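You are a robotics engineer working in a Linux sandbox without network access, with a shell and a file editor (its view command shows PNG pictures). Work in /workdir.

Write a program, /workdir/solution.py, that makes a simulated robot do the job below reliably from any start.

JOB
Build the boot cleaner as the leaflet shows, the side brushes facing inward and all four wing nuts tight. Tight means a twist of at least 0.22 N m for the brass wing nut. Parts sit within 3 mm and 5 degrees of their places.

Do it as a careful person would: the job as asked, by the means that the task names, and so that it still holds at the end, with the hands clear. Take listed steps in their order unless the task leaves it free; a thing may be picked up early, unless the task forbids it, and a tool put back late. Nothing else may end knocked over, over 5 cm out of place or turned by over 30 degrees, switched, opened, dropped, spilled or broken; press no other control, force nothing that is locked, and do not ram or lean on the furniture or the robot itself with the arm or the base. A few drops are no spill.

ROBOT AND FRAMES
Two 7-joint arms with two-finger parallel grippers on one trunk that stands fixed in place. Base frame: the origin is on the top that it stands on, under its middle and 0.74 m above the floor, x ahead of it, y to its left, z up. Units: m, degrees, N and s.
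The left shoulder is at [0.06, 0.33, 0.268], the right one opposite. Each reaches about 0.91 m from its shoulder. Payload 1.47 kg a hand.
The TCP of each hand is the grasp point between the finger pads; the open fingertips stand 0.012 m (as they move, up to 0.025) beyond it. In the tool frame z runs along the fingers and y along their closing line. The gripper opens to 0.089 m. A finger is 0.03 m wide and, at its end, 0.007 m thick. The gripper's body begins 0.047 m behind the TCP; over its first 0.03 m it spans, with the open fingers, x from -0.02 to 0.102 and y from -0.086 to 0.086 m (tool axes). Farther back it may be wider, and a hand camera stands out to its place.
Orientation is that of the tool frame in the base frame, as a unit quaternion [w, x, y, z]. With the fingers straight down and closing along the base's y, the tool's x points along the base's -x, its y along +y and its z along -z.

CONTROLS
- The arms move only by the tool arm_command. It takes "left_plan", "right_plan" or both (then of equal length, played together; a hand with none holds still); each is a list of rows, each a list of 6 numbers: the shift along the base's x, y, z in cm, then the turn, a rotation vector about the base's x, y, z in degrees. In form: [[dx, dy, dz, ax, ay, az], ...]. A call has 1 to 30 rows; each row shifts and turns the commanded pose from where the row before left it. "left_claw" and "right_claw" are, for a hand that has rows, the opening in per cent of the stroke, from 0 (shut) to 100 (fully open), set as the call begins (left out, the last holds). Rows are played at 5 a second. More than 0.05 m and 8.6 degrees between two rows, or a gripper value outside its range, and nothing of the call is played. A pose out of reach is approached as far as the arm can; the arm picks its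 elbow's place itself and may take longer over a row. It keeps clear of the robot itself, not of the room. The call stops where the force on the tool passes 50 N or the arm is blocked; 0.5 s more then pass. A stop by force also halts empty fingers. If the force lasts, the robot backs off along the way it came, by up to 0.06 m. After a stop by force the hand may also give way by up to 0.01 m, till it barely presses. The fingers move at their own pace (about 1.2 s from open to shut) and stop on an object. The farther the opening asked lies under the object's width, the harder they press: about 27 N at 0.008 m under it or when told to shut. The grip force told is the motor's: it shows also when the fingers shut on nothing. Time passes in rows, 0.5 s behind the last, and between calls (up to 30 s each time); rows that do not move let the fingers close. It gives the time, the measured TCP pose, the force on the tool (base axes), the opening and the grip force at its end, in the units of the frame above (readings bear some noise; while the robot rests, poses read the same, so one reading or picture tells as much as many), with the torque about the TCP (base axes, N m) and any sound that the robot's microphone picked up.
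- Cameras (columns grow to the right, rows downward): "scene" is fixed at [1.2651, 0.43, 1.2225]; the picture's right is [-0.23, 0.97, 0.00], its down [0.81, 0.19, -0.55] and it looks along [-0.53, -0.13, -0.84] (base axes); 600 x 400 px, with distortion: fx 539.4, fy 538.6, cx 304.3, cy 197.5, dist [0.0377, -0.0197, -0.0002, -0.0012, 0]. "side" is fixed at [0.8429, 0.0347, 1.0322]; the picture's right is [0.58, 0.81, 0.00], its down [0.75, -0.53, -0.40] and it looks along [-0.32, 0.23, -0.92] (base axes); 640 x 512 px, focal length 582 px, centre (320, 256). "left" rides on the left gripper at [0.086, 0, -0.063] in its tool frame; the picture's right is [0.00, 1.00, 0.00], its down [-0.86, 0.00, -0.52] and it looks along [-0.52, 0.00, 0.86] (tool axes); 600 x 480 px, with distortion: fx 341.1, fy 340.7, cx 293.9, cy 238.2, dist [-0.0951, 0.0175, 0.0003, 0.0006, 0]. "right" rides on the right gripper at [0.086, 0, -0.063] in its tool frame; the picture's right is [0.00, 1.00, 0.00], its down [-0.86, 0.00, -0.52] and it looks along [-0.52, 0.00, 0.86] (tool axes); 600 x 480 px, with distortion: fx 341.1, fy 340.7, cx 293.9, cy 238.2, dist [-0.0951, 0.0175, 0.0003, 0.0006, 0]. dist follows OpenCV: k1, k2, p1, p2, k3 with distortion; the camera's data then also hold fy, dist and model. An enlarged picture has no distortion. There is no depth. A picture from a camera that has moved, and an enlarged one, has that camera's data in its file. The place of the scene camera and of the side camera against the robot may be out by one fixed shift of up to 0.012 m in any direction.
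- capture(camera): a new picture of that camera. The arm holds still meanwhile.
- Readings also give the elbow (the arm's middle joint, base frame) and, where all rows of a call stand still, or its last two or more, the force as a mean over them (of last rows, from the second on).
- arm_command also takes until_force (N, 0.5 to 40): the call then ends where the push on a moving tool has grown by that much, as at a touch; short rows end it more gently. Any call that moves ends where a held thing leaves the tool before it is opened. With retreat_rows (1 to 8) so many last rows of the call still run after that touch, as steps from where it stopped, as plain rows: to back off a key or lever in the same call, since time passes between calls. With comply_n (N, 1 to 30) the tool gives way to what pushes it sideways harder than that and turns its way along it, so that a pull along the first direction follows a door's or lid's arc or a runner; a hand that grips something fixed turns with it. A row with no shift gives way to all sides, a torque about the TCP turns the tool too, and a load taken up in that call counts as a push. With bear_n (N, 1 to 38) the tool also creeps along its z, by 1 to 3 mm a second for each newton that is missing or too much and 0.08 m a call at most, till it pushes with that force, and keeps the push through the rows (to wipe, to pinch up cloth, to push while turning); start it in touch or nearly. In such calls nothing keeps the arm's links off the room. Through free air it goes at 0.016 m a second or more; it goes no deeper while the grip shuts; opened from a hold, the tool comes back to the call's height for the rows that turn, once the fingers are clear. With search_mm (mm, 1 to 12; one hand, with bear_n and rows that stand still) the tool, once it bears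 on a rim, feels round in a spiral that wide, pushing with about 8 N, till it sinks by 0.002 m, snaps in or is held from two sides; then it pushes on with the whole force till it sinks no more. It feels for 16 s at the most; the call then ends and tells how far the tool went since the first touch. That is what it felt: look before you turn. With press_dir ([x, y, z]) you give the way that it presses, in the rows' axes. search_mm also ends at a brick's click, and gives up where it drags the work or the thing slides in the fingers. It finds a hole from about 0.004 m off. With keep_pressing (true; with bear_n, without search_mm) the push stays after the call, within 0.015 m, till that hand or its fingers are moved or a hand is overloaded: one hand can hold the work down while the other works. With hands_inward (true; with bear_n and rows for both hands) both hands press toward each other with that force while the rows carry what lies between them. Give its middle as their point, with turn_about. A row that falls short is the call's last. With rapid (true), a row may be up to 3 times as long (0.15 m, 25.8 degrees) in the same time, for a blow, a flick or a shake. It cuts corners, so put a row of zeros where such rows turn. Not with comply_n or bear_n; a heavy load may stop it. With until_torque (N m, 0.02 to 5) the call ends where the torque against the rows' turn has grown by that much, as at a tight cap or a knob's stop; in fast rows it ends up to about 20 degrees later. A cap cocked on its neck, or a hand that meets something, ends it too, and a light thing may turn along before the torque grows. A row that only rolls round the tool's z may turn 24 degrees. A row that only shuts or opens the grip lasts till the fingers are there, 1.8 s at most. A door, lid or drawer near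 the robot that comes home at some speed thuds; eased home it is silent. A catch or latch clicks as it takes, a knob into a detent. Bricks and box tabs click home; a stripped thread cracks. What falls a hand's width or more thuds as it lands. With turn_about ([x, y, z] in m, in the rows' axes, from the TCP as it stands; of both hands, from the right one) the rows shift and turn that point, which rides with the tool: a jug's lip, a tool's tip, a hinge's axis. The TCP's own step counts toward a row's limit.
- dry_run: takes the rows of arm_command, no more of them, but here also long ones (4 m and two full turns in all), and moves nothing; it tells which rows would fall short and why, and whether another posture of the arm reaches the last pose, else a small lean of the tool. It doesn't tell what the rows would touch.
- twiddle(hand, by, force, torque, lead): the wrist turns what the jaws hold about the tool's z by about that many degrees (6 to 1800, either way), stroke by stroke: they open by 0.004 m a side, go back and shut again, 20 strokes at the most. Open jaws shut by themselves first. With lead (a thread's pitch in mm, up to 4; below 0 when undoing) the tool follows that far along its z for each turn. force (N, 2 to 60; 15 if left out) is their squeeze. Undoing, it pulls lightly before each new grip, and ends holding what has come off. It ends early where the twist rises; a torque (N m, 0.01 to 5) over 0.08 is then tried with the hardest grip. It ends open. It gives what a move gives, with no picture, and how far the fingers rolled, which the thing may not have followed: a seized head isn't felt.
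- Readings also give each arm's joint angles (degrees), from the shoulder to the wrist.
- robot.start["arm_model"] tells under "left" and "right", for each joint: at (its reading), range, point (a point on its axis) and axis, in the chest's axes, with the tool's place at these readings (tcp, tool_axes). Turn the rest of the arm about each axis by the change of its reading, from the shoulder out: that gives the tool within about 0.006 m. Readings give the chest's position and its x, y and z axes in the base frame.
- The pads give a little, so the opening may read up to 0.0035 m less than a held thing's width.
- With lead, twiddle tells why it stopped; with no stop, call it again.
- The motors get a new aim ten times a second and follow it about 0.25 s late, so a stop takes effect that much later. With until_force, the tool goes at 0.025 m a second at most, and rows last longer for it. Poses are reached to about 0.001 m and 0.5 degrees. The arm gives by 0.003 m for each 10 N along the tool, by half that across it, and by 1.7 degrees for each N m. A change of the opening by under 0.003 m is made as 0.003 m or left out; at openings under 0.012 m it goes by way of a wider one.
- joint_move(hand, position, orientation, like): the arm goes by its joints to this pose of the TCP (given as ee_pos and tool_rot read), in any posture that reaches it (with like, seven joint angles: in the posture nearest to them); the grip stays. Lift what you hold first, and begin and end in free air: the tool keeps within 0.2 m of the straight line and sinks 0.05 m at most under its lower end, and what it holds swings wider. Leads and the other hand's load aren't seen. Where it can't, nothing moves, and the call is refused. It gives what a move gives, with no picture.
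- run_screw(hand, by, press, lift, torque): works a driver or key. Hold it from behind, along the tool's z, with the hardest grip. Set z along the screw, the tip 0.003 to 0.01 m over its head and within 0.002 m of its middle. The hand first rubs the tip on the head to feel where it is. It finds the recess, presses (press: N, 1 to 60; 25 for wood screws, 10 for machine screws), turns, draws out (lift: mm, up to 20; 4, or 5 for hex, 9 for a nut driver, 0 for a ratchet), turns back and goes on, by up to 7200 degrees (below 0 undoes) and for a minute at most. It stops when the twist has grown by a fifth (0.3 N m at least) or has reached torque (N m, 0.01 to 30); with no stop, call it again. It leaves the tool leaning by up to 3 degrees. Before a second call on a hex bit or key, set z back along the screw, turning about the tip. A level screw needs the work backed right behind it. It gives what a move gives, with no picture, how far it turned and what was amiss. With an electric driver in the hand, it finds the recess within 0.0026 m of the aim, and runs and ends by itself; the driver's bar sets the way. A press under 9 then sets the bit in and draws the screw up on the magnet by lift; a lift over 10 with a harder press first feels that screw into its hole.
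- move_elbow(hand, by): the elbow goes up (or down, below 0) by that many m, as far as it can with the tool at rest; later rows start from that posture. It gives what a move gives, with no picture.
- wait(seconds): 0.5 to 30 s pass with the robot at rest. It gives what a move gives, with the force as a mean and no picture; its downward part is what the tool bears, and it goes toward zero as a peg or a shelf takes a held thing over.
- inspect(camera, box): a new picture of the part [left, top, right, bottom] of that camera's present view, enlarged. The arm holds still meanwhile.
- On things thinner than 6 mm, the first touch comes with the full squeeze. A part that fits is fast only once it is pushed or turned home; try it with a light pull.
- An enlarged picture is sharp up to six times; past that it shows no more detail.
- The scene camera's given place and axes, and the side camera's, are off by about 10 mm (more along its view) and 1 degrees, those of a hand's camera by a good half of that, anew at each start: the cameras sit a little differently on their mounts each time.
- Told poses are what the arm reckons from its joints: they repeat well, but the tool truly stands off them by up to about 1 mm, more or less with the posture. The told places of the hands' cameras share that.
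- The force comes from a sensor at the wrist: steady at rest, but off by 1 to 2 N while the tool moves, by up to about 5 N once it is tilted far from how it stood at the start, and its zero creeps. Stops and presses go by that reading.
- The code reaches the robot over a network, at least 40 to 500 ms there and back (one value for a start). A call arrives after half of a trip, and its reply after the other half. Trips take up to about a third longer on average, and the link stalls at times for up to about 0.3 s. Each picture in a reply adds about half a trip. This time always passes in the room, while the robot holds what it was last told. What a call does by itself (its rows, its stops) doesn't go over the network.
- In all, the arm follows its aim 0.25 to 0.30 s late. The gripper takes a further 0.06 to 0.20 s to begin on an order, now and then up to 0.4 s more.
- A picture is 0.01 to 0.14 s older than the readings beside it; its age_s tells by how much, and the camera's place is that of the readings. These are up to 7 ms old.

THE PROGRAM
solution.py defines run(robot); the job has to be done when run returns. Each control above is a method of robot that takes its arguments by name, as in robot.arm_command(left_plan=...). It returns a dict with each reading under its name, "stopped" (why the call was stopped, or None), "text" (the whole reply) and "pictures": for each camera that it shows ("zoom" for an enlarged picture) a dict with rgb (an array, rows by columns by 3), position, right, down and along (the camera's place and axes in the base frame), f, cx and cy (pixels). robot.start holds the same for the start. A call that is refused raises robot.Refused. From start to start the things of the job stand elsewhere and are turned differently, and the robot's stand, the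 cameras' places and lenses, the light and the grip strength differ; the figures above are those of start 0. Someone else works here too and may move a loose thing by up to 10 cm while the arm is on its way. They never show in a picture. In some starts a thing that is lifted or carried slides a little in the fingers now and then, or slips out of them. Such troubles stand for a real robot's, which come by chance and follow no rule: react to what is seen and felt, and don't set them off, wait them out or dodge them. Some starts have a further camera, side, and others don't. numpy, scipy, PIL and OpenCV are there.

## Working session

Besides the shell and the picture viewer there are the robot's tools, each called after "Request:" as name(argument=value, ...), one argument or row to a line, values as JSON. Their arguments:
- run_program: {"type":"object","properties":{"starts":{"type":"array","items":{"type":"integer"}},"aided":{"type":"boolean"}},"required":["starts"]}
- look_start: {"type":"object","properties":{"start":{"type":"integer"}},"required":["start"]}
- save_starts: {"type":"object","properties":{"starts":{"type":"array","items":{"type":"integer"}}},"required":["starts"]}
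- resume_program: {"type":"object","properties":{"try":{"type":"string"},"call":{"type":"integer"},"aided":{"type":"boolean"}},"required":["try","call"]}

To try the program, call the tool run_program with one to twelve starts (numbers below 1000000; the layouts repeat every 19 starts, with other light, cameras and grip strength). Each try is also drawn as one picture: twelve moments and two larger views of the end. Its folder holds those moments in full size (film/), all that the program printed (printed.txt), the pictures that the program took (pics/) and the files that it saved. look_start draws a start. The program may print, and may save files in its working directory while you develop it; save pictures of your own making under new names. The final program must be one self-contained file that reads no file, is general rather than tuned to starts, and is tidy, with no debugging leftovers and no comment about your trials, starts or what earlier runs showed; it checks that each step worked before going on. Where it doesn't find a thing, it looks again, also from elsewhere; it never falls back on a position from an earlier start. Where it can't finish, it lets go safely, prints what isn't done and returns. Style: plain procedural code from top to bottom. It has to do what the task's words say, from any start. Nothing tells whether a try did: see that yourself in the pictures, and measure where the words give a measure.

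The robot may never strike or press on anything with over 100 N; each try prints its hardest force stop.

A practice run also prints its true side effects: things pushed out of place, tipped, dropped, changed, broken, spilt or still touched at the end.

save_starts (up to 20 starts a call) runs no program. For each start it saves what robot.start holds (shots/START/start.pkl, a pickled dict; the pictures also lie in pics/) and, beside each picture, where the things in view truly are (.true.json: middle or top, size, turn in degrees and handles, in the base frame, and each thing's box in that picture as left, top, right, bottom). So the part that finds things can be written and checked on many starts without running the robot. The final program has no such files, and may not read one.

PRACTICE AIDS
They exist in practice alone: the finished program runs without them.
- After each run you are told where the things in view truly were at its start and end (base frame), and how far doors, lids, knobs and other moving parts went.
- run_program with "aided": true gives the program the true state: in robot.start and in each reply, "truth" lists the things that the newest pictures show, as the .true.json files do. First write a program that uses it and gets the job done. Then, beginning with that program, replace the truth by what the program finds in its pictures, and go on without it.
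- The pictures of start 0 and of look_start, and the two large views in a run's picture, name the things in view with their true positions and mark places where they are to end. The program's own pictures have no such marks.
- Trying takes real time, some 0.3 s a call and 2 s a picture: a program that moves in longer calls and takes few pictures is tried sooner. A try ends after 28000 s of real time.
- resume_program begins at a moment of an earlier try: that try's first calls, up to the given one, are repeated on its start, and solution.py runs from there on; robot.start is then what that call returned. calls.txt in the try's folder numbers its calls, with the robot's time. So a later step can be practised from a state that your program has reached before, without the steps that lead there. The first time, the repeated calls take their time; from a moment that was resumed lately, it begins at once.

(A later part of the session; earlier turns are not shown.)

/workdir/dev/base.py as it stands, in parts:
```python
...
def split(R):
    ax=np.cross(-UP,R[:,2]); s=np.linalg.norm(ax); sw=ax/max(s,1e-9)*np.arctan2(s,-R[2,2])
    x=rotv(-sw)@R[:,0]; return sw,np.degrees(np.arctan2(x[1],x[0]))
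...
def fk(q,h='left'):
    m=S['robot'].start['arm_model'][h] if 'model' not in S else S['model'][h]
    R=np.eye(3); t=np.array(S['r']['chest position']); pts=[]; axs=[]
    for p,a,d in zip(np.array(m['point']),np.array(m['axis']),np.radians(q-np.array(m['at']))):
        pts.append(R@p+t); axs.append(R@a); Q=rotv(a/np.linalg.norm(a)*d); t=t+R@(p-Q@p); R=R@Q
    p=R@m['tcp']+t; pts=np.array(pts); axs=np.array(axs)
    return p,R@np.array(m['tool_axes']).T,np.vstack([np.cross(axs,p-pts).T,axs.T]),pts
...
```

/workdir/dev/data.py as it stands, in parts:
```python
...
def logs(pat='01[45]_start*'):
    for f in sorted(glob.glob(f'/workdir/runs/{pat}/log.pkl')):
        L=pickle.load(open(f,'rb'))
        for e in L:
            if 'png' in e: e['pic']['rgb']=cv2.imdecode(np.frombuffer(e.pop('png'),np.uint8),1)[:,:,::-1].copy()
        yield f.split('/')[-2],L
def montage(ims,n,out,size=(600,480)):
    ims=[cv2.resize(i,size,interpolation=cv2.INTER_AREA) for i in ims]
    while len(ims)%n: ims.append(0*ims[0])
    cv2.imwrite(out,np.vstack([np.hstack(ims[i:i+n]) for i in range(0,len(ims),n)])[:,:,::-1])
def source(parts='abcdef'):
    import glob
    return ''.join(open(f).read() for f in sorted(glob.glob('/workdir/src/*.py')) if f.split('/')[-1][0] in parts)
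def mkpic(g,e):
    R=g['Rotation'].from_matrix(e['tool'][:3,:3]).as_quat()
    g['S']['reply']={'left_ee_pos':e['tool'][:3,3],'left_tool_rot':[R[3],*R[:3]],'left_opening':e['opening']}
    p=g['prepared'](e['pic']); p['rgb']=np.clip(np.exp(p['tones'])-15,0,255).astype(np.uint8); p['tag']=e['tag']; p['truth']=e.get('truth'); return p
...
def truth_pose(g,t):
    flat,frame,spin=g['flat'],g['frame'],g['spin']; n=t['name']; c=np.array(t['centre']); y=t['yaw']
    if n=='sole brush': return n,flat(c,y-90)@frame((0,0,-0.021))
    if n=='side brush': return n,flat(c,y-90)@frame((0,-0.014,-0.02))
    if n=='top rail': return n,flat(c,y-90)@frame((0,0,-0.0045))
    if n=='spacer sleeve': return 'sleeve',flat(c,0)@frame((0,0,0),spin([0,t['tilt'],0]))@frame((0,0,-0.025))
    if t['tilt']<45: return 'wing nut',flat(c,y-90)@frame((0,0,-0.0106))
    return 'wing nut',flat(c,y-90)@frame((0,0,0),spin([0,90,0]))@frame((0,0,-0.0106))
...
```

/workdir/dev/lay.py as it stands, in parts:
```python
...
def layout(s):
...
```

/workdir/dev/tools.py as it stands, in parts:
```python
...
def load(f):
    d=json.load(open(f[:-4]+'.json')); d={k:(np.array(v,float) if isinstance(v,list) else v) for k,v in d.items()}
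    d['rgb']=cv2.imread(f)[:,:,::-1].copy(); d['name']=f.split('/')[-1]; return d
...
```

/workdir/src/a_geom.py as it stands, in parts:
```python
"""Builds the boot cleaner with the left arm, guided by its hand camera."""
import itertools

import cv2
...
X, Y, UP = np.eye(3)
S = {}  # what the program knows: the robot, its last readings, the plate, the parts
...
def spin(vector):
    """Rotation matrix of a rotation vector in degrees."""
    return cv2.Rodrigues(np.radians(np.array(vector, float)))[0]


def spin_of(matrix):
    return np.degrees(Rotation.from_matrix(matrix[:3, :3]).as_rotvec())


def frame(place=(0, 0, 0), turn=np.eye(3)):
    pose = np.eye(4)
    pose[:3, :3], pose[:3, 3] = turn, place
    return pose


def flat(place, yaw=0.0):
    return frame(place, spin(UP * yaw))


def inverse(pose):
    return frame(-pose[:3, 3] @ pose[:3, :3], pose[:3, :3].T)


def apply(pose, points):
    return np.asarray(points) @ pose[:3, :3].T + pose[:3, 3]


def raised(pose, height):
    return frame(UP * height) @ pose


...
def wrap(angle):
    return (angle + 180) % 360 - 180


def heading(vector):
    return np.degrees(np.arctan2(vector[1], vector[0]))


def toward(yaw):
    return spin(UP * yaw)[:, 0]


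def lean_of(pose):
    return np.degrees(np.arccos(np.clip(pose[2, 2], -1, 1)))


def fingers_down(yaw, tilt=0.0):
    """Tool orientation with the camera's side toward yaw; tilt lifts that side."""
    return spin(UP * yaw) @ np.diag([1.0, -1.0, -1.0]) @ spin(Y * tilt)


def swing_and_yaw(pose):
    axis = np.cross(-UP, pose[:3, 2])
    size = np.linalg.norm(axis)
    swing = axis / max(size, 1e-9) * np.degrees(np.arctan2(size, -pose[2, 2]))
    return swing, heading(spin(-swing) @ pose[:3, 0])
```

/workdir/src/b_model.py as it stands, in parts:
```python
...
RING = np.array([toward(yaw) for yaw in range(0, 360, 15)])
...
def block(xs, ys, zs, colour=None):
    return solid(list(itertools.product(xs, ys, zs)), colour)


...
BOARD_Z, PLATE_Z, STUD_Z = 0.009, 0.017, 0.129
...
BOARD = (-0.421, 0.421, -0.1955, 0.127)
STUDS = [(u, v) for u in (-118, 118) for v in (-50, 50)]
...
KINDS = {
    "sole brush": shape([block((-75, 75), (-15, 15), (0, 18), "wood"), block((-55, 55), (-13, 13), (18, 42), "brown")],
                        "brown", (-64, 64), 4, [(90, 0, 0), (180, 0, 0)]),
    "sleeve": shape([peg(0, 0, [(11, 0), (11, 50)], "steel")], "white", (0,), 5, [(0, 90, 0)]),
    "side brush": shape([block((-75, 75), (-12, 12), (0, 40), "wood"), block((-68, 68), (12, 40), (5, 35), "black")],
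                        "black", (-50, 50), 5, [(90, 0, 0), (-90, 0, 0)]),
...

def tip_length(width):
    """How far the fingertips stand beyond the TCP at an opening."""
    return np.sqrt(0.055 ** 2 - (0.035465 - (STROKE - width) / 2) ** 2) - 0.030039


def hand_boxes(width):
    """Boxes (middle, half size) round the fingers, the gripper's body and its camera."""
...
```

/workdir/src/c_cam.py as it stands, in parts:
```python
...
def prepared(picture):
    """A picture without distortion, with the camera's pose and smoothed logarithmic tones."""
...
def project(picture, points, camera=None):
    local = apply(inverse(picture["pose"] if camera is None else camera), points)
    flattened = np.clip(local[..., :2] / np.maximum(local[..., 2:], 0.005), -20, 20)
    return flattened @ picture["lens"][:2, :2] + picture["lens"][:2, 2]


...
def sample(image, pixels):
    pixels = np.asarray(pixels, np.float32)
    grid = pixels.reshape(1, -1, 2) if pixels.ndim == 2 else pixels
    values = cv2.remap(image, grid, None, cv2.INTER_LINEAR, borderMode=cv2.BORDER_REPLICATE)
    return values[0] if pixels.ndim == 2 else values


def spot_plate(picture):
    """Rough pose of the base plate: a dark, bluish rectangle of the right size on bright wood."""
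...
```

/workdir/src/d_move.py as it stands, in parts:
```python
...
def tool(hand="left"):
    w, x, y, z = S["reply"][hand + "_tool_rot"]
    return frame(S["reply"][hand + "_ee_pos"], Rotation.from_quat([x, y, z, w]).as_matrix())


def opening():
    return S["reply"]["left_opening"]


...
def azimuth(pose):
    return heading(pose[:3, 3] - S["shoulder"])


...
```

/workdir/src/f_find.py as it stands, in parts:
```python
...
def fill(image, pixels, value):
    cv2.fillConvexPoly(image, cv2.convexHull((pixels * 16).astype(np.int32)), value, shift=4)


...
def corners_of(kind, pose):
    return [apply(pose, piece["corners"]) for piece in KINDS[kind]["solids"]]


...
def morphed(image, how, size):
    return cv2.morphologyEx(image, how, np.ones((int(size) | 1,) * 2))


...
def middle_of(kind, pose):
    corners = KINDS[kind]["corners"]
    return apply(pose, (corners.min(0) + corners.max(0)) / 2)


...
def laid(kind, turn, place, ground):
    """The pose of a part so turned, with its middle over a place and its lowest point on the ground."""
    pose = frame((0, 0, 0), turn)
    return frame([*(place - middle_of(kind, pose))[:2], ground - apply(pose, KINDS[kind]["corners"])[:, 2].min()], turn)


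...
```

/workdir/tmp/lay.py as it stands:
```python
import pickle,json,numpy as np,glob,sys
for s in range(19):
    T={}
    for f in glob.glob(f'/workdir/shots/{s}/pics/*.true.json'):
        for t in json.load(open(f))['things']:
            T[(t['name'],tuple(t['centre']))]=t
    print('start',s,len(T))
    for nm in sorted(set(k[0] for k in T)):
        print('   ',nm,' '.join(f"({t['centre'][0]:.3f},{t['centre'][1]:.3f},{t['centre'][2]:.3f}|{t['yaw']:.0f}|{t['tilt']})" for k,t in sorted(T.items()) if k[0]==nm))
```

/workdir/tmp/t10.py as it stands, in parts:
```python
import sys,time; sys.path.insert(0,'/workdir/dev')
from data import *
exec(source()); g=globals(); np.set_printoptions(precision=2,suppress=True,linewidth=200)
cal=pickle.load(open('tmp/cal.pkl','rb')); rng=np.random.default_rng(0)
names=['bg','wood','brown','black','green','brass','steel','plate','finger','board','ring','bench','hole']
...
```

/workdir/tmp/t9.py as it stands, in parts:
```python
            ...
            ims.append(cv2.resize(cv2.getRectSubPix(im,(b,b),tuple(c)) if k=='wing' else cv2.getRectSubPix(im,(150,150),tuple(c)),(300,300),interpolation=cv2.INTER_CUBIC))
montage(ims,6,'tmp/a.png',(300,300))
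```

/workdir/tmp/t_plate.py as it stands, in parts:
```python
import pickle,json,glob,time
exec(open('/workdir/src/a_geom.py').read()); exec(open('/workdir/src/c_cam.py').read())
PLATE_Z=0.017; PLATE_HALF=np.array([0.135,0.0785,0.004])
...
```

```bash
cd /workdir && cat > tmp/t11.py <<'E'
import sys,time; sys.path.insert(0,'/workdir/dev')
from data import *
exec(source()); g=globals()
cal=pickle.load(open('tmp/cal.pkl','rb')); ims=[]
def ortho(p,u0,u1,v0,v1,z,k=4):
    uu,vv=np.meshgrid(np.arange(u0,u1,1/k),np.arange(v1,v0,-1/k)); P=apply(S['plate'],np.dstack([uu/1e3,vv/1e3,0*uu+z-0.017]))
    im=sample(p['rgb'],project(p,P)).copy()
    for u in range(int(np.ceil(u0/20)*20),u1,20): cv2.line(im,((u-u0)*k,0),((u-u0)*k,12),(255,0,0)); cv2.putText(im,str(u),((u-u0)*k-14,26),0,.4,(255,0,0))
    for v in range(int(np.ceil(v0/20)*20),v1,20): cv2.line(im,(0,(v1-v)*k),(12,(v1-v)*k),(255,0,0)); cv2.putText(im,str(v),(14,(v1-v)*k+4),0,.4,(255,0,0))
    return im
for n,L in logs('015_start27'):
    S['mount'],S['plate']=cal[n]; pics=[mkpic(g,e) for e in L if 'pic' in e]
    ims=[ortho(pics[4],340,440,-75,105,0.016),ortho(pics[6],-440,-340,-75,105,0.016)]
sc=cv2.imread('shots/6/pics/000_scene.png')[:,:,::-1]
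ims.append(cv2.resize(sc,(1080,720),interpolation=cv2.INTER_CUBIC))
cv2.imwrite('tmp/a.png',np.hstack(ims)[:,:,::-1])
E
OMP_NUM_THREADS=1 python3 tmp/t11.py
```

```text
(no output)
```

View /workdir/tmp/a.png

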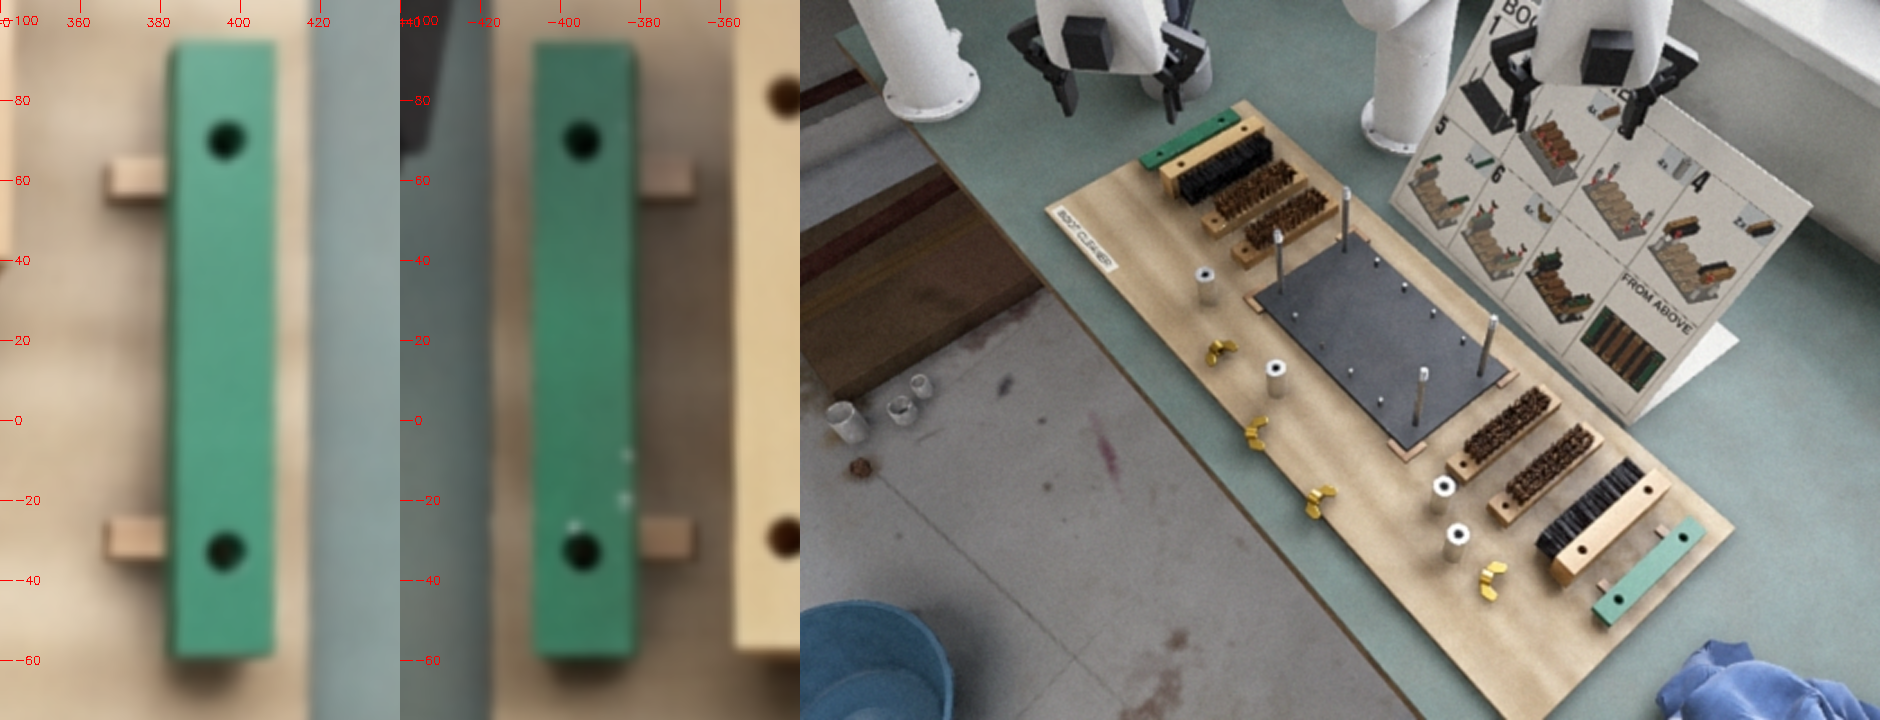

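```bash
cd /workdir && cat > src/g_plan.py <<'E'


# ---------------------------------------------------------------- where the arm can go

def arm_at(angles):
    """Points and directions of the joint axes, and the tool's pose, at these joint angles."""
    arm, pose, points, axes = S["arm"], S["chest"], [], []
    for point, axis, turn in zip(arm["point"], arm["axis"], angles - arm["at"]):
        points.append(apply(pose, point))
        axes.append(pose[:3, :3] @ axis)
        rotation = spin(axis * turn)
        pose = pose @ frame(point - rotation @ point, rotation)
    return np.array(points), np.array(axes), pose @ frame(arm["tcp"], arm["tool_axes"].T)


def reachable(pose):
    """Whether the arm gets there with its elbow up, away from its limits and with its wrist clear."""
    wrist, moving = wrap(swing_and_yaw(pose)[1] - azimuth(pose)), [0, 1, 3, 4, 5, 6]
    angles = np.array([-azimuth(pose), 10, 0, 95, 0, 75, wrist])
    for _ in range(16):
        points, axes, now = arm_at(angles)
        error = np.r_[pose[:3, 3] - now[:3, 3], 0.3 * np.radians(spin_of(pose @ inverse(now)))]
        if np.linalg.norm(error) < 0.001:
            links = np.vstack([np.linspace(points[3], points[4], 5), points[6], apply(pose, -0.245 * UP)])
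            return (np.all(np.abs([angles[4], angles[6], wrist]) < [140, 160, 160]) and 42 < angles[3] < 170
                    and 22 < angles[5] < 165 and clearance(links, S["wide heights"]) > 0.055)
        slopes = np.c_[np.cross(axes, now[:3, 3] - points), 0.3 * axes][moving]
        step = np.degrees(np.linalg.solve(slopes @ slopes.T + 1e-4 * np.eye(6), slopes @ error))
        angles[moving] += step * min(1, 25 / np.abs(step).max())
    return False


def cells(points):
    """Columns and rows in the height maps, which lie along the plate's axes with a cell to the millimetre."""
    return apply(inverse(S["plate"]), points)[..., :2] * 1000 + 700


def read_map(chart, points):
    columns, rows = np.clip(cells(points).round().astype(int), 0, 1399).T
    return chart[rows, columns]


def clearance(points, heights):
    return (points[:, 2] - read_map(heights, points)).min()


def map_heights():
    """Charts how high things stand, and how much free board there is round each place."""
    heights = np.zeros((1400, 1400), np.float32)
    pieces = [apply(S["plate"], piece["corners"]) for piece in FURNITURE]
    pieces += [RING * radius + [x, y, 0.4] for x, y, radius in ((0, 0, 0.05), (*S["shoulder"][:2], 0.075))]
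    for kind, pose in [("plate", S["plate"])] + S["fitted"] + [(part["kind"], part["pose"]) for part in S["loose"]]:
        pieces += corners_of(kind, pose)
    for corners in sorted(pieces, key=lambda corners: corners[:, 2].max()):
        fill(heights, cells(corners), float(corners[:, 2].max()))
    leaflet = np.s_[830:1100, 450:970]
    heights[leaflet] = np.maximum(heights[leaflet], np.minimum(np.arange(270)[:, None] * 0.002, 0.29))
    S["heights"], S["wide heights"] = morphed(heights, cv2.MORPH_DILATE, 3), morphed(heights, cv2.MORPH_DILATE, 101)
    S["room"] = cv2.distanceTransform((np.abs(heights - BOARD_Z) < 0.002).astype(np.uint8), cv2.DIST_L2, 3) / 1000


@functools.lru_cache(None)
def hand_cloud(millimetres):
    """Points that fill the hand at an opening."""
    return np.vstack([box[:3] + list(itertools.product(*[np.linspace(-half, half, int(half / 0.004) + 2) for half in box[3:]]))
                      for box in hand_boxes(millimetres / 1000)])


def hand_gap(pose, width):
    return clearance(apply(pose, hand_cloud(round(1000 * width))), S["heights"])


def reach_of(pose):
    return np.hypot(*(pose[:2, 3] - S["shoulder"][:2]))


def aloft(pose, held=None):
    """The pose lifted till the hand and what it holds pass over the studs; drawn in a little if far out."""
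    points = hand_cloud(50)
    if held:
        points = np.vstack([points, apply(held["pose"], KINDS[held["kind"]]["corners"])])
    inward = toward(azimuth(pose)) * np.clip(reach_of(pose) - 0.68, 0, 0.03)
    return frame(UP * (0.158 - apply(pose, points)[:, 2].min()) - inward) @ pose


def workable(pose, held=None):
    return reachable(pose) and reachable(aloft(pose, held))


# ---------------------------------------------------------------- choosing grips and places

def tilt_of(pose):
    return 180 - lean_of(pose)


def seat_for(held):
    """The seat and the tool pose that put a held part in its place, or None if this grip won't do."""
    kind, best = held["kind"], None
    if not held["proper"]:
        return None
    for number, seat in enumerate(S["seats"]):
        for turn in HANDLING[kind]["turns"]:
            goal = seat @ flat((0, 0, 0), turn) @ inverse(held["pose"])
            if kind == "wing nut":
                if tilt_of(goal) > 10 or np.linalg.norm(held["pose"][:3, 3] - UP * 0.033) > 0.009:
                    return None
                goal = frame((0, 0, 0), fingers_down(azimuth(seat) + 90))
                goal[:3, 3] = seat[:3, 3] - apply(goal, held["pose"][:3, 3])
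                return {"cost": 0, "seat": seat, "tool": goal, "drop": 0}
            drop = max(0, 0.001 - hand_gap(goal, held["width"] + 0.007))
            cost = 300 * drop + 10 * number + abs(wrap(swing_and_yaw(goal)[1] - azimuth(goal))) / 100
            if (tilt_of(goal) < 62 and drop <= HANDLING[kind]["drop"] and (not best or cost < best["cost"])
                    and workable(raised(goal, drop), held)):
                best = {"cost": cost, "seat": seat, "tool": raised(goal, drop), "drop": drop}
    return best


def righted(held):
    """How to turn a held part so that it lands upright when let go; None if the hand is in the way."""
    kind = held["kind"]
    swing = swing_and_yaw(inverse(held["pose"]))[0]
    tilt = np.linalg.norm(swing)
    for lean in np.minimum(HANDLING[kind]["lean"] * np.array([0, 0.5, 1]), tilt):
        turn = spin(-swing * lean / (tilt + 1e-9))
        hand = laid(kind, turn, np.zeros(3), 0) @ inverse(held["pose"])
        if (tilt - lean < (70 if lean == HANDLING[kind]["lean"] else 45)
                and apply(hand, hand_cloud(round(1000 * held["width"]) + 14))[:, 2].min() > 0):
            return turn
    return None


def free_place(held, turn, drop):
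    """A tool pose that sets a held part, so turned, on a free and handy part of the board."""
    kind = held["kind"]
    spots = apply(S["plate"], [[u, v, 0] for u in np.arange(-0.36, 0.37, 0.02) for v in np.arange(-0.16, 0.09, 0.02)])
    reach = np.hypot(*(spots - S["shoulder"])[:, :2].T)
    merit = (np.minimum(read_map(S["room"], spots), 0.055) - 0.3 * np.maximum(np.abs(reach - 0.53) - 0.1, 0)
             - 0.02 * np.linalg.norm(spots - tool()[:3, 3], axis=1))
    outline = np.vstack([piece["edges"][::3, :3] for piece in KINDS[kind]["solids"]])
    lying_nut = kind == "wing nut" and lean_of(turn) > 45
    for spot in spots[np.argsort(-merit)[:60]]:
        parts = [laid(kind, spin(UP * yaw) @ turn, spot, BOARD_Z) for yaw in range(0, 360, 15)]
        facing = [heading(part[:3, 2]) if lying_nut else swing_and_yaw(part @ inverse(held["pose"]))[1] for part in parts]
        for number in np.argsort(np.abs(wrap(np.array(facing) - azimuth(parts[0])))):
            part = parts[number]
            if read_map(S["room"], apply(part, outline)).min() > 0.014:
                goal = part @ inverse(held["pose"])
                lift = max(0, -hand_gap(goal, held["width"] + 0.014))
                if lift <= drop and workable(raised(goal, lift), held):
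                    return raised(goal, lift), raised(part, lift)
    return None


def grip_choices(kind, pose):
    """Ways of holding the hand to a part, the plainest first: cost, yaw, pitch, roll, shift, askew."""
    lying = lean_of(pose) > 45
    if kind == "wing nut":
        yaws = [(heading(pose[:3, 1]) + 90 + turn, 90 - abs(turn % 180 - 90)) for turn in range(0, 360, 15)]
    elif kind == "sleeve" and not lying:
        yaws = [(heading(S["plate"][:3, 0]) + turn, 0) for turn in range(0, 360, 15)]
    else:
        yaws = [(heading(pose[:3, 2 * (kind == "sleeve")]) + turn, 0) for turn in (0, 180)]
    rolls = (0,) if kind in ("sleeve", "wing nut") else (0, 7, -7, 14, -14, 21, -21)
    choices = itertools.product(yaws, (0, 15, -15, 30, -30, 45), rolls, HANDLING[kind]["shifts"])
    return sorted((abs(pitch) / 4 + abs(roll) + abs(shift) / 3 + min(askew, 105 - askew) / 3 * (askew > 0)
                   + (wrap(yaw - azimuth(pose)) / 80) ** 2, yaw, pitch, roll, shift / 1000, askew > 0)
                  for (yaw, askew), pitch, roll, shift in choices)


def grip_on(kind, pose, yaw, pitch, roll, shift, askew):
    """The grip with the hand so turned and as deep as there is room for; None if it would not hold."""
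    handling, model = HANDLING[kind], KINDS[kind]
    turn = spin(toward(yaw) * roll) @ fingers_down(yaw, pitch)
    points = apply(pose, np.vstack([piece["edges"][:, :3] for piece in model["solids"]]))
    across = points @ turn[:, 1]
    width, upright = np.ptp(across), lean_of(pose) < 45
    if width > 0.07:
        return None
    spot = middle_of(kind, pose) if askew or roll else apply(pose, np.array(handling["point"]) / 1000)
    spot = spot + toward(yaw) * shift
    tips = apply(frame((0, 0, 0), turn), [[x, y, 0] for x in (-0.015, 0.015) for y in (-width / 2, width / 2)])
    depth = handling["depth"] / 1000 if upright and not (askew or roll) else 0.016
    hand = frame(spot + turn[:, 2] * ((depth + tips[:, 2].min()) / -turn[2, 2] - tip_length(width)), turn)
    hand[:3, 3] += turn[:, 1] * ((across.min() + across.max()) / 2 - hand[:3, 3] @ turn[:, 1])
    options = []
    for extra, spare in ((0, 0.014), (3, 0.008)):
        gap = hand_gap(hand, width + spare) - tip_length(width) + tip_length(width + spare)
        options.append((extra + 1500 * max(0, 0.0012 - gap), max(0, 0.0012 - gap), spare))
    cost, lift, spare = min(options)
    hand = raised(hand, lift)
    local = apply(inverse(hand), points)
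    padded = local[(np.abs(local[:, 0]) < 0.0125) & (local[:, 2] < tip_length(width) - 0.0025), 1]
    if len(padded) < 4 or max(padded.min() - local[:, 1].min(), local[:, 1].max() - padded.max()) > 0.001 + abs(roll) / 4000:
        return None
    hand = hand @ frame(Y * (padded.min() + padded.max()) / 2)
    return {"kind": kind, "cost": cost, "tool": hand, "pose": inverse(hand) @ pose, "width": np.ptp(padded),
            "opening": width + spare, "proper": not (askew or roll), "lay": pose[:3, :3]}


def choose_grip(kind, pose):
    """The best grip: one that leads straight to the seat, else one that rights the part, else one that fetches it."""
    map_heights()
    best, least = None, 400
    floor = 60 * (kind == "wing nut" and lean_of(pose) > 45)
    for cost, *choice in grip_choices(kind, pose):
        if cost + floor >= least:
            break
        held = grip_on(kind, pose, *choice)
        if not held or cost + held["cost"] + (floor if held["proper"] else 150) >= least or not workable(held["tool"]):
            continue
        plan = seat_for(held)
        rights = held["proper"] and lean_of(pose) > 45 and righted(held) is not None
        cost += held["cost"] + (plan["cost"] % 10 if plan else 60 if rights else 150)
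        if cost < least:
            best, least = held, cost
    return best
E
python3 - <<'E'
s=open('/workdir/src/a_geom.py').read()
s=s.replace("import itertools\n","import functools\nimport itertools\n")
open('/workdir/src/a_geom.py','w').write(s)
s=open('/workdir/src/b_model.py').read()
s=s.replace('''

def tip_length''','''
# What stands fixed round the plate, in its frame: the board, the jig, the pins, the rails' risers and a rag.
FURNITURE = ([block(1000 * np.array(BOARD[:2]), 1000 * np.array(BOARD[2:]), (-17, -8)),
              block((-145, 145), (-89, 89), (-8, 0)), block((450, 620), (-160, 130), (-17, 30))]
             + [block((u - 3, u + 3), (v - 3, v + 3), (0, 12)) for u in (-75, -25, 25, 75) for v in (-64, 64)]
             + [block((367 * side, 404 * side), (v - 5, v + 5), (-8, -1)) for side in (-1, 1) for v in (-30, 60)])

# point: where the pads take a part (mm); depth: how far below that the fingertips go; shifts: how far beside it
# they may go; turns: its symmetries; lean: from how far it falls upright; drop: how far it may slide home by itself;
# lead: how far it goes down its pins or studs.
HANDLING = {
    "sole brush": {"point": (0, 0, 12), "depth": 7, "shifts": (0, 15, -15, 30, -30), "turns": (0, 180),
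                   "lean": 36, "drop": 0.002, "lead": 0.012},
    "sleeve": {"point": (0, 0, 25), "depth": 13, "shifts": (0, 6, -6), "turns": range(0, 360, 15),
               "lean": 12, "drop": 0.028, "lead": 0.112},
    "side brush": {"point": (0, 14, 20), "depth": 12, "shifts": (0, 15, -15, 30, -30), "turns": (0,),
                   "lean": 20, "drop": 0.002, "lead": 0.062},
    "top rail": {"point": (0, 0, 6), "depth": 5.5, "shifts": (0, 12, -12, 24, -24), "turns": (0, 180),
                 "lean": 30, "drop": 0.003, "lead": 0.022},
    "wing nut": {"point": (0, 0, 18), "depth": 9, "shifts": (0, 4, -4, 7, -7, 10, -10), "turns": (0,),
                 "lean": 22, "drop": 0, "lead": 0.013},
}

# The leaflet's steps: each part's seats on the plate as u, v, height (mm) and yaw.
STEPS = {
    "sole brush": [(u, 0, 0, 90) for u in (-25, 25, -75, 75)],
    "sleeve": [(u, v, 0, 0) for u, v in STUDS],
    "side brush": [(-118, 0, 50, -90), (118, 0, 50, 90)],
    "top rail": [(-118, 0, 90, 90), (118, 0, 90, 90)],
    "wing nut": [(u, v, 99, 0) for u, v in STUDS],
}


def tip_length''')
open('/workdir/src/b_model.py','w').write(s)
E
cat > tmp/t12.py <<'E'
import sys,time; sys.path.insert(0,'/workdir/dev')
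from data import *
from lay import layout
exec(source('abcdefg')); g=globals(); np.set_printoptions(precision=2,suppress=True,linewidth=200)
st=pickle.load(open('shots/0/start.pkl','rb'))
S.update(arm={k:np.array(v,float) for k,v in st['arm_model']['left'].items()},chest=frame(st['chest position'],np.array(st['chest axes']).T),shoulder=np.array([.06,.33,.268]),reply=st)
def desc(h):
    R=h['tool']; roll=np.degrees(np.arcsin(R[2,1])); pitch=np.degrees(np.arcsin(R[2,0])); return f"p{pitch:.0f}"+(f"r{roll:.0f}" if abs(roll)>1 else '')
for s in map(int,sys.argv[1:] or range(19)):
    T,c,a,u,v=layout(s); S['plate']=flat([*c,PLATE_Z],a); S['fitted']=[]; t0=time.time(); o=f'{s}'
    S['loose']=[dict(zip(('kind','pose'),truth_pose(g,t))) for t in T]
    for kind,seats in STEPS.items():
        S['seats']=[S['plate']@flat(np.array(x[:3])/1000,x[3]) for x in seats]; o+=' |'
        for it in range(14):
            P=sorted([p for p in S['loose'] if p['kind']==kind],key=lambda p:np.linalg.norm(p['pose'][:3,3]-S['plate'][:3,3]))
            if not P: break
            for p in P:
                h=choose_grip(kind,p['pose'])
                if h: break
                o+=' X'
            if not h: o+=' STUCK'; S['loose']=[q for q in S['loose'] if q['kind']!=kind]; break
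            S['loose']=[q for q in S['loose'] if q is not p]; map_heights(); pl=seat_for(h); d=desc(h).replace('p-0','p0'); d='' if d=='p0' else d
            if pl: S['seats']=[x for x in S['seats'] if x is not pl['seat']]; S['fitted'].append((kind,pl['seat'])); o+=f" D{d}"+(f"/{pl['drop']*1e3:.0f}" if pl['drop']>0.0005 else ''); continue
            r=righted(h) if h['proper'] else None; f=free_place(h,r,0.002) if r is not None else None
            if f: o+=f" R{d}>{tilt_of(f[0]):.0f}"; S['loose'].append(dict(kind=kind,pose=laid(kind,spin(UP*heading(f[1][:3,1]))@spin(UP*-90),f[1][:3,3],BOARD_Z))); continue
            f=free_place(h,h['lay'],0.01)
            if not f: o+=' NOPLACE'; break
            o+=f" F{d}"; S['loose'].append(dict(kind=kind,pose=laid(kind,f[1][:3,:3],middle_of(kind,f[1]),BOARD_Z)))
    print(o,round(time.time()-t0))
E
OMP_NUM_THREADS=1 timeout 550 python3 tmp/t12.py 0 1 2 3
```

```text
0 | Dp-15 D Rp-15>15 D D | D/18 D/18 D/18 Dp-15 | Dp-15 D | Dp-15 Dp15 | R>68 R>68 D D R>68 D R>68 D 26
1 | D D D D | D/18 D/18 Dp15 D/18 | Dp15 Dp-15 | X Dp-15 X STUCK | R>68 Fp15 Fp-15 R>68 R>68 D D R>68 D D 18
2 | D D D D | D/18 D/18 D/18 Dp15 | Dp-15 Dp30 | X Dp-15 X STUCK | R>68 D R>68 D Rp-30>38 D R>68 D 15
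3 | D D D Fp-15r14 D | D/18 D/18 Dp15 D/18 | Dp-15 D | X Dp-15 X STUCK | R>68 D R>68 D Fp15 R>68 D Fp30 R>68 D 20
```

```bash
cd /workdir && cat > tmp/t13.py <<'E'
exec(open('tmp/t12.py').read().split("for s in map")[0])
def setup(s,kind):
    T,c,a,u,v=layout(s); S['plate']=flat([*c,PLATE_Z],a); S['fitted']=[]
    S['loose']=[dict(zip(('kind','pose'),truth_pose(g,t))) for t in T]
    for k,seats in STEPS.items():
        S['seats']=[S['plate']@flat(np.array(x[:3])/1000,x[3]) for x in seats]
        if k==kind: break
        S['fitted']+=[(k,x) for x in S['seats']]; S['loose']=[p for p in S['loose'] if p['kind']!=k]
    map_heights(); return sorted([p for p in S['loose'] if p['kind']==kind],key=lambda p:reach_of(p['pose']))
def show(kind,pose,n=8,f=lambda c:True):
    for c in [c for c in grip_choices(kind,pose) if f(c)][:n]:
        h=grip_on(kind,pose,*c[1:]); pl=h and seat_for(h)
        print(np.array(c,float),h and (round(h['cost'],1),round(h['width'],4),reachable(h['tool']),reachable(aloft(h['tool'])),pl and round(pl['cost'],2)))
if __name__=='__main__':
    P=setup(1,'side brush'); show('side brush',P[0]['pose'],6)
    P=setup(1,'top rail'); show('top rail',P[0]['pose'],6); show('top rail',P[1]['pose'],14,lambda c:c[3]>7 and c[2] in(0,15) and c[4] in(0,-.024) and wrap(c[1])<0)
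    for r in np.arange(.68,.74,.01): print(round(r,2),reachable(frame([.06+r,.33,.035],fingers_down(0))),reachable(frame([.06+r,.33,.18],fingers_down(0))))
E
OMP_NUM_THREADS=1 timeout 550 python3 tmp/t13.py
```

```text
[  0. -45.   0.   0.   0.   0.] (0, np.float64(0.052), np.False_, np.True_, np.float64(0.37))
[  3.75 -45.   -15.     0.     0.     0.  ] (0, np.float64(0.052), np.True_, np.True_, np.float64(0.37))
[  3.75 -45.    15.     0.     0.     0.  ] (0, np.float64(0.052), np.False_, np.False_, np.float64(0.37))
[  4.99 135.     0.     0.     0.     0.  ] (0, np.float64(0.052), np.False_, np.False_, np.float64(1.43))
[  5.   -45.     0.     0.    -0.01   0.  ] (0, np.float64(0.052), np.False_, np.True_, np.float64(0.38))
[  5.   -45.     0.     0.     0.01   0.  ] (0, np.float64(0.052), np.True_, np.True_, np.float64(0.36))
[  0.01 -45.     0.     0.     0.     0.  ] (0, np.float64(0.024), np.False_, np.True_, np.float64(0.35))
[  3.76 -45.   -15.     0.     0.     0.  ] (0, np.float64(0.024), np.True_, np.True_, np.float64(0.35))
[  3.76 -45.    15.     0.     0.     0.  ] (0, np.float64(0.024), np.False_, np.False_, np.float64(0.36))
[  4.01 -45.     0.     0.    -0.01   0.  ] (0, np.float64(0.024), np.False_, np.True_, np.float64(0.36))
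[  4.01 -45.     0.     0.     0.01   0.  ] (0, np.float64(0.024), np.True_, np.True_, np.float64(0.34))
[  4.58 135.     0.     0.     0.     0.  ] (0, np.float64(0.024), np.False_, np.False_, np.float64(0.35))
[ 14.71 -45.     0.    14.     0.     0.  ] (np.float64(12.9), np.float64(0.0255), False, np.False_, None)
[ 18.46 -45.    15.    14.     0.     0.  ] (np.float64(12.9), np.float64(0.0255), np.False_, np.True_, None)
[ 21.71 -45.     0.    21.     0.     0.  ] None
[ 22.71 -45.     0.    14.    -0.02   0.  ] None
[ 25.46 -45.    15.    21.     0.     0.  ] None
[ 26.46 -45.    15.    14.    -0.02   0.  ] (np.float64(12.9), np.float64(0.0233), np.False_, np.True_, None)
[ 29.71 -45.     0.    21.    -0.02   0.  ] None
[ 33.46 -45.    15.    21.    -0.02   0.  ] None
0.68 True True
0.69 True True
0.7 True False
0.71 True False
0.72 False False
0.73 False False
```

```bash
cd /workdir && python3 - <<'E'
s=open('/workdir/src/g_plan.py').read()
s=s.replace("RING * radius + [x, y, 0.4] for x, y, radius in ((0, 0, 0.05), (*S[\"shoulder\"][:2], 0.075))","RING * radius + [x, y, 0.2] for x, y, radius in ((0, 0, 0.045), (*S[\"shoulder\"][:2], 0.075))")
open('/workdir/src/g_plan.py','w').write(s)
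E
cat > tmp/t14.py <<'E'
__name__='x'
exec(open('tmp/t13.py').read())
src=open('src/g_plan.py').read(); a=src.index('def reachable'); b=src.index('def cells')
exec(src[a:b].replace('def reachable','def why').replace("            return (np.all","            return angles.round(), clearance(links, S['wide heights']).round(3)\n            return (np.all"))
P=setup(1,'side brush'); print(why(grip_on('side brush',P[0]['pose'],-45,0,0,0,False)['tool']))
P=setup(6,'top rail'); print(why(grip_on('top rail',P[0]['pose'],-45,0,0,0,False)['tool']))
P=setup(1,'top rail')
for pitch in (0,15,30,45):
  for roll in (10,14,17):
    for sh in (-.012,-.024,-.036):
        h=grip_on('top rail',P[1]['pose'],-45,pitch,roll,sh,False)
        if h and why(h['tool']): print(pitch,roll,sh,round(h['cost']),round(h['width'],4),round(reach_of(h['tool']),3),why(h['tool']))
E
OMP_NUM_THREADS=1 timeout 550 python3 tmp/t14.py
```

```text
(array([ 41.,  -7.,   0., 162.,  -0.,  24.,  -4.]), np.float64(0.139))
(array([ 75.,  -9.,   0., 164.,  -0.,  25.,  30.]), np.float64(0.165))
0 17 -0.012 14 0.0256 0.787 (array([-21.,  76.,   0.,  32.,  -8.,  57., -63.]), np.float64(0.044))
15 10 -0.024 12 0.0252 0.784 (array([-27.,  80.,   0.,  24.,  13.,  62., -78.]), np.float64(-0.022))
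15 14 -0.012 13 0.0233 0.787 (array([-26.,  70.,   0.,  43.,  13.,  49., -79.]), np.float64(0.031))
15 14 -0.024 13 0.0233 0.783 (array([-26.,  68.,   0.,  46.,  13.,  48., -81.]), np.float64(0.037))
15 17 -0.012 14 0.023 0.786 (array([-25.,  66.,   0.,  53.,  13.,  41., -80.]), np.float64(0.057))
15 17 -0.024 14 0.023 0.782 (array([-26.,  64.,   0.,  55.,  13.,  41., -82.]), np.float64(0.058))
30 10 -0.012 12 0.0252 0.786 (array([-30.,  73.,   0.,  39.,  33.,  55., -94.]), np.float64(0.006))
30 10 -0.024 12 0.0252 0.782 (array([-31.,  72.,   0.,  42.,  34.,  54., -96.]), np.float64(0.004))
30 14 -0.012 13 0.0233 0.785 (array([ -29.,   67.,    0.,   51.,   36.,   46., -100.]), np.float64(0.033))
30 14 -0.024 13 0.0233 0.781 (array([ -30.,   66.,    0.,   52.,   37.,   46., -101.]), np.float64(0.026))
30 17 -0.012 14 0.023 0.784 (array([ -28.,   64.,    0.,   57.,   39.,   41., -104.]), np.float64(0.05))
30 17 -0.024 14 0.023 0.779 (array([ -29.,   63.,    0.,   58.,   39.,   41., -105.]), np.float64(0.042))
45 10 -0.012 12 0.0236 0.785 (array([ -34.,   75.,    0.,   40.,   52.,   58., -109.]), np.float64(-0.034))
45 10 -0.024 12 0.0236 0.781 (array([ -35.,   74.,    0.,   41.,   52.,   59., -110.]), np.float64(-0.048))
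45 14 -0.012 13 0.0233 0.783 (array([ -33.,   70.,    0.,   49.,   56.,   53., -116.]), np.float64(-0.021))
45 14 -0.024 13 0.0233 0.779 (array([ -34.,   69.,    0.,   50.,   56.,   53., -117.]), np.float64(-0.032))
45 17 -0.012 14 0.023 0.782 (array([ -33.,   67.,    0.,   54.,   59.,   49., -122.]), np.float64(-0.012))
45 17 -0.024 14 0.023 0.777 (array([ -34.,   67.,    0.,   55.,   59.,   50., -123.]), np.float64(-0.022))
```

```bash
cd /workdir && cat > tmp/t15.py <<'E'
exec(open('tmp/t12.py').read().split("for s in map")[0])
S['mount']=np.zeros(6); ims=[]
for s in (1,2,3,5,7,8,9,10,12):
    st=pickle.load(open(f'shots/{s}/start.pkl','rb')); p=prepared(st['pictures']['scene']); P=spot_plate(p)
    im=np.clip(np.exp(p['tones'])-15,0,255).astype(np.uint8); im=cv2.resize(im,None,fx=2,fy=2,interpolation=cv2.INTER_CUBIC)
    for z in (0,0.29):
        q=project(p,apply(P,[[u,0.13+0.5*z,z-0.017] for u in(-.25,.27)]))*2; cv2.line(im,tuple(q[0].astype(int)),tuple(q[1].astype(int)),(255,0,0),1)
    q=project(p,apply(P,[[.27,0.13+0.5*z,z-0.017] for z in(0,.29)]))*2; cv2.line(im,tuple(q[0].astype(int)),tuple(q[1].astype(int)),(255,0,0),1)
    ims.append(im[:660,600:])
montage(ims,3,'tmp/a.png',(600,660))
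E
OMP_NUM_THREADS=1 timeout 550 python3 tmp/t15.py
```

```text
(no output)
```

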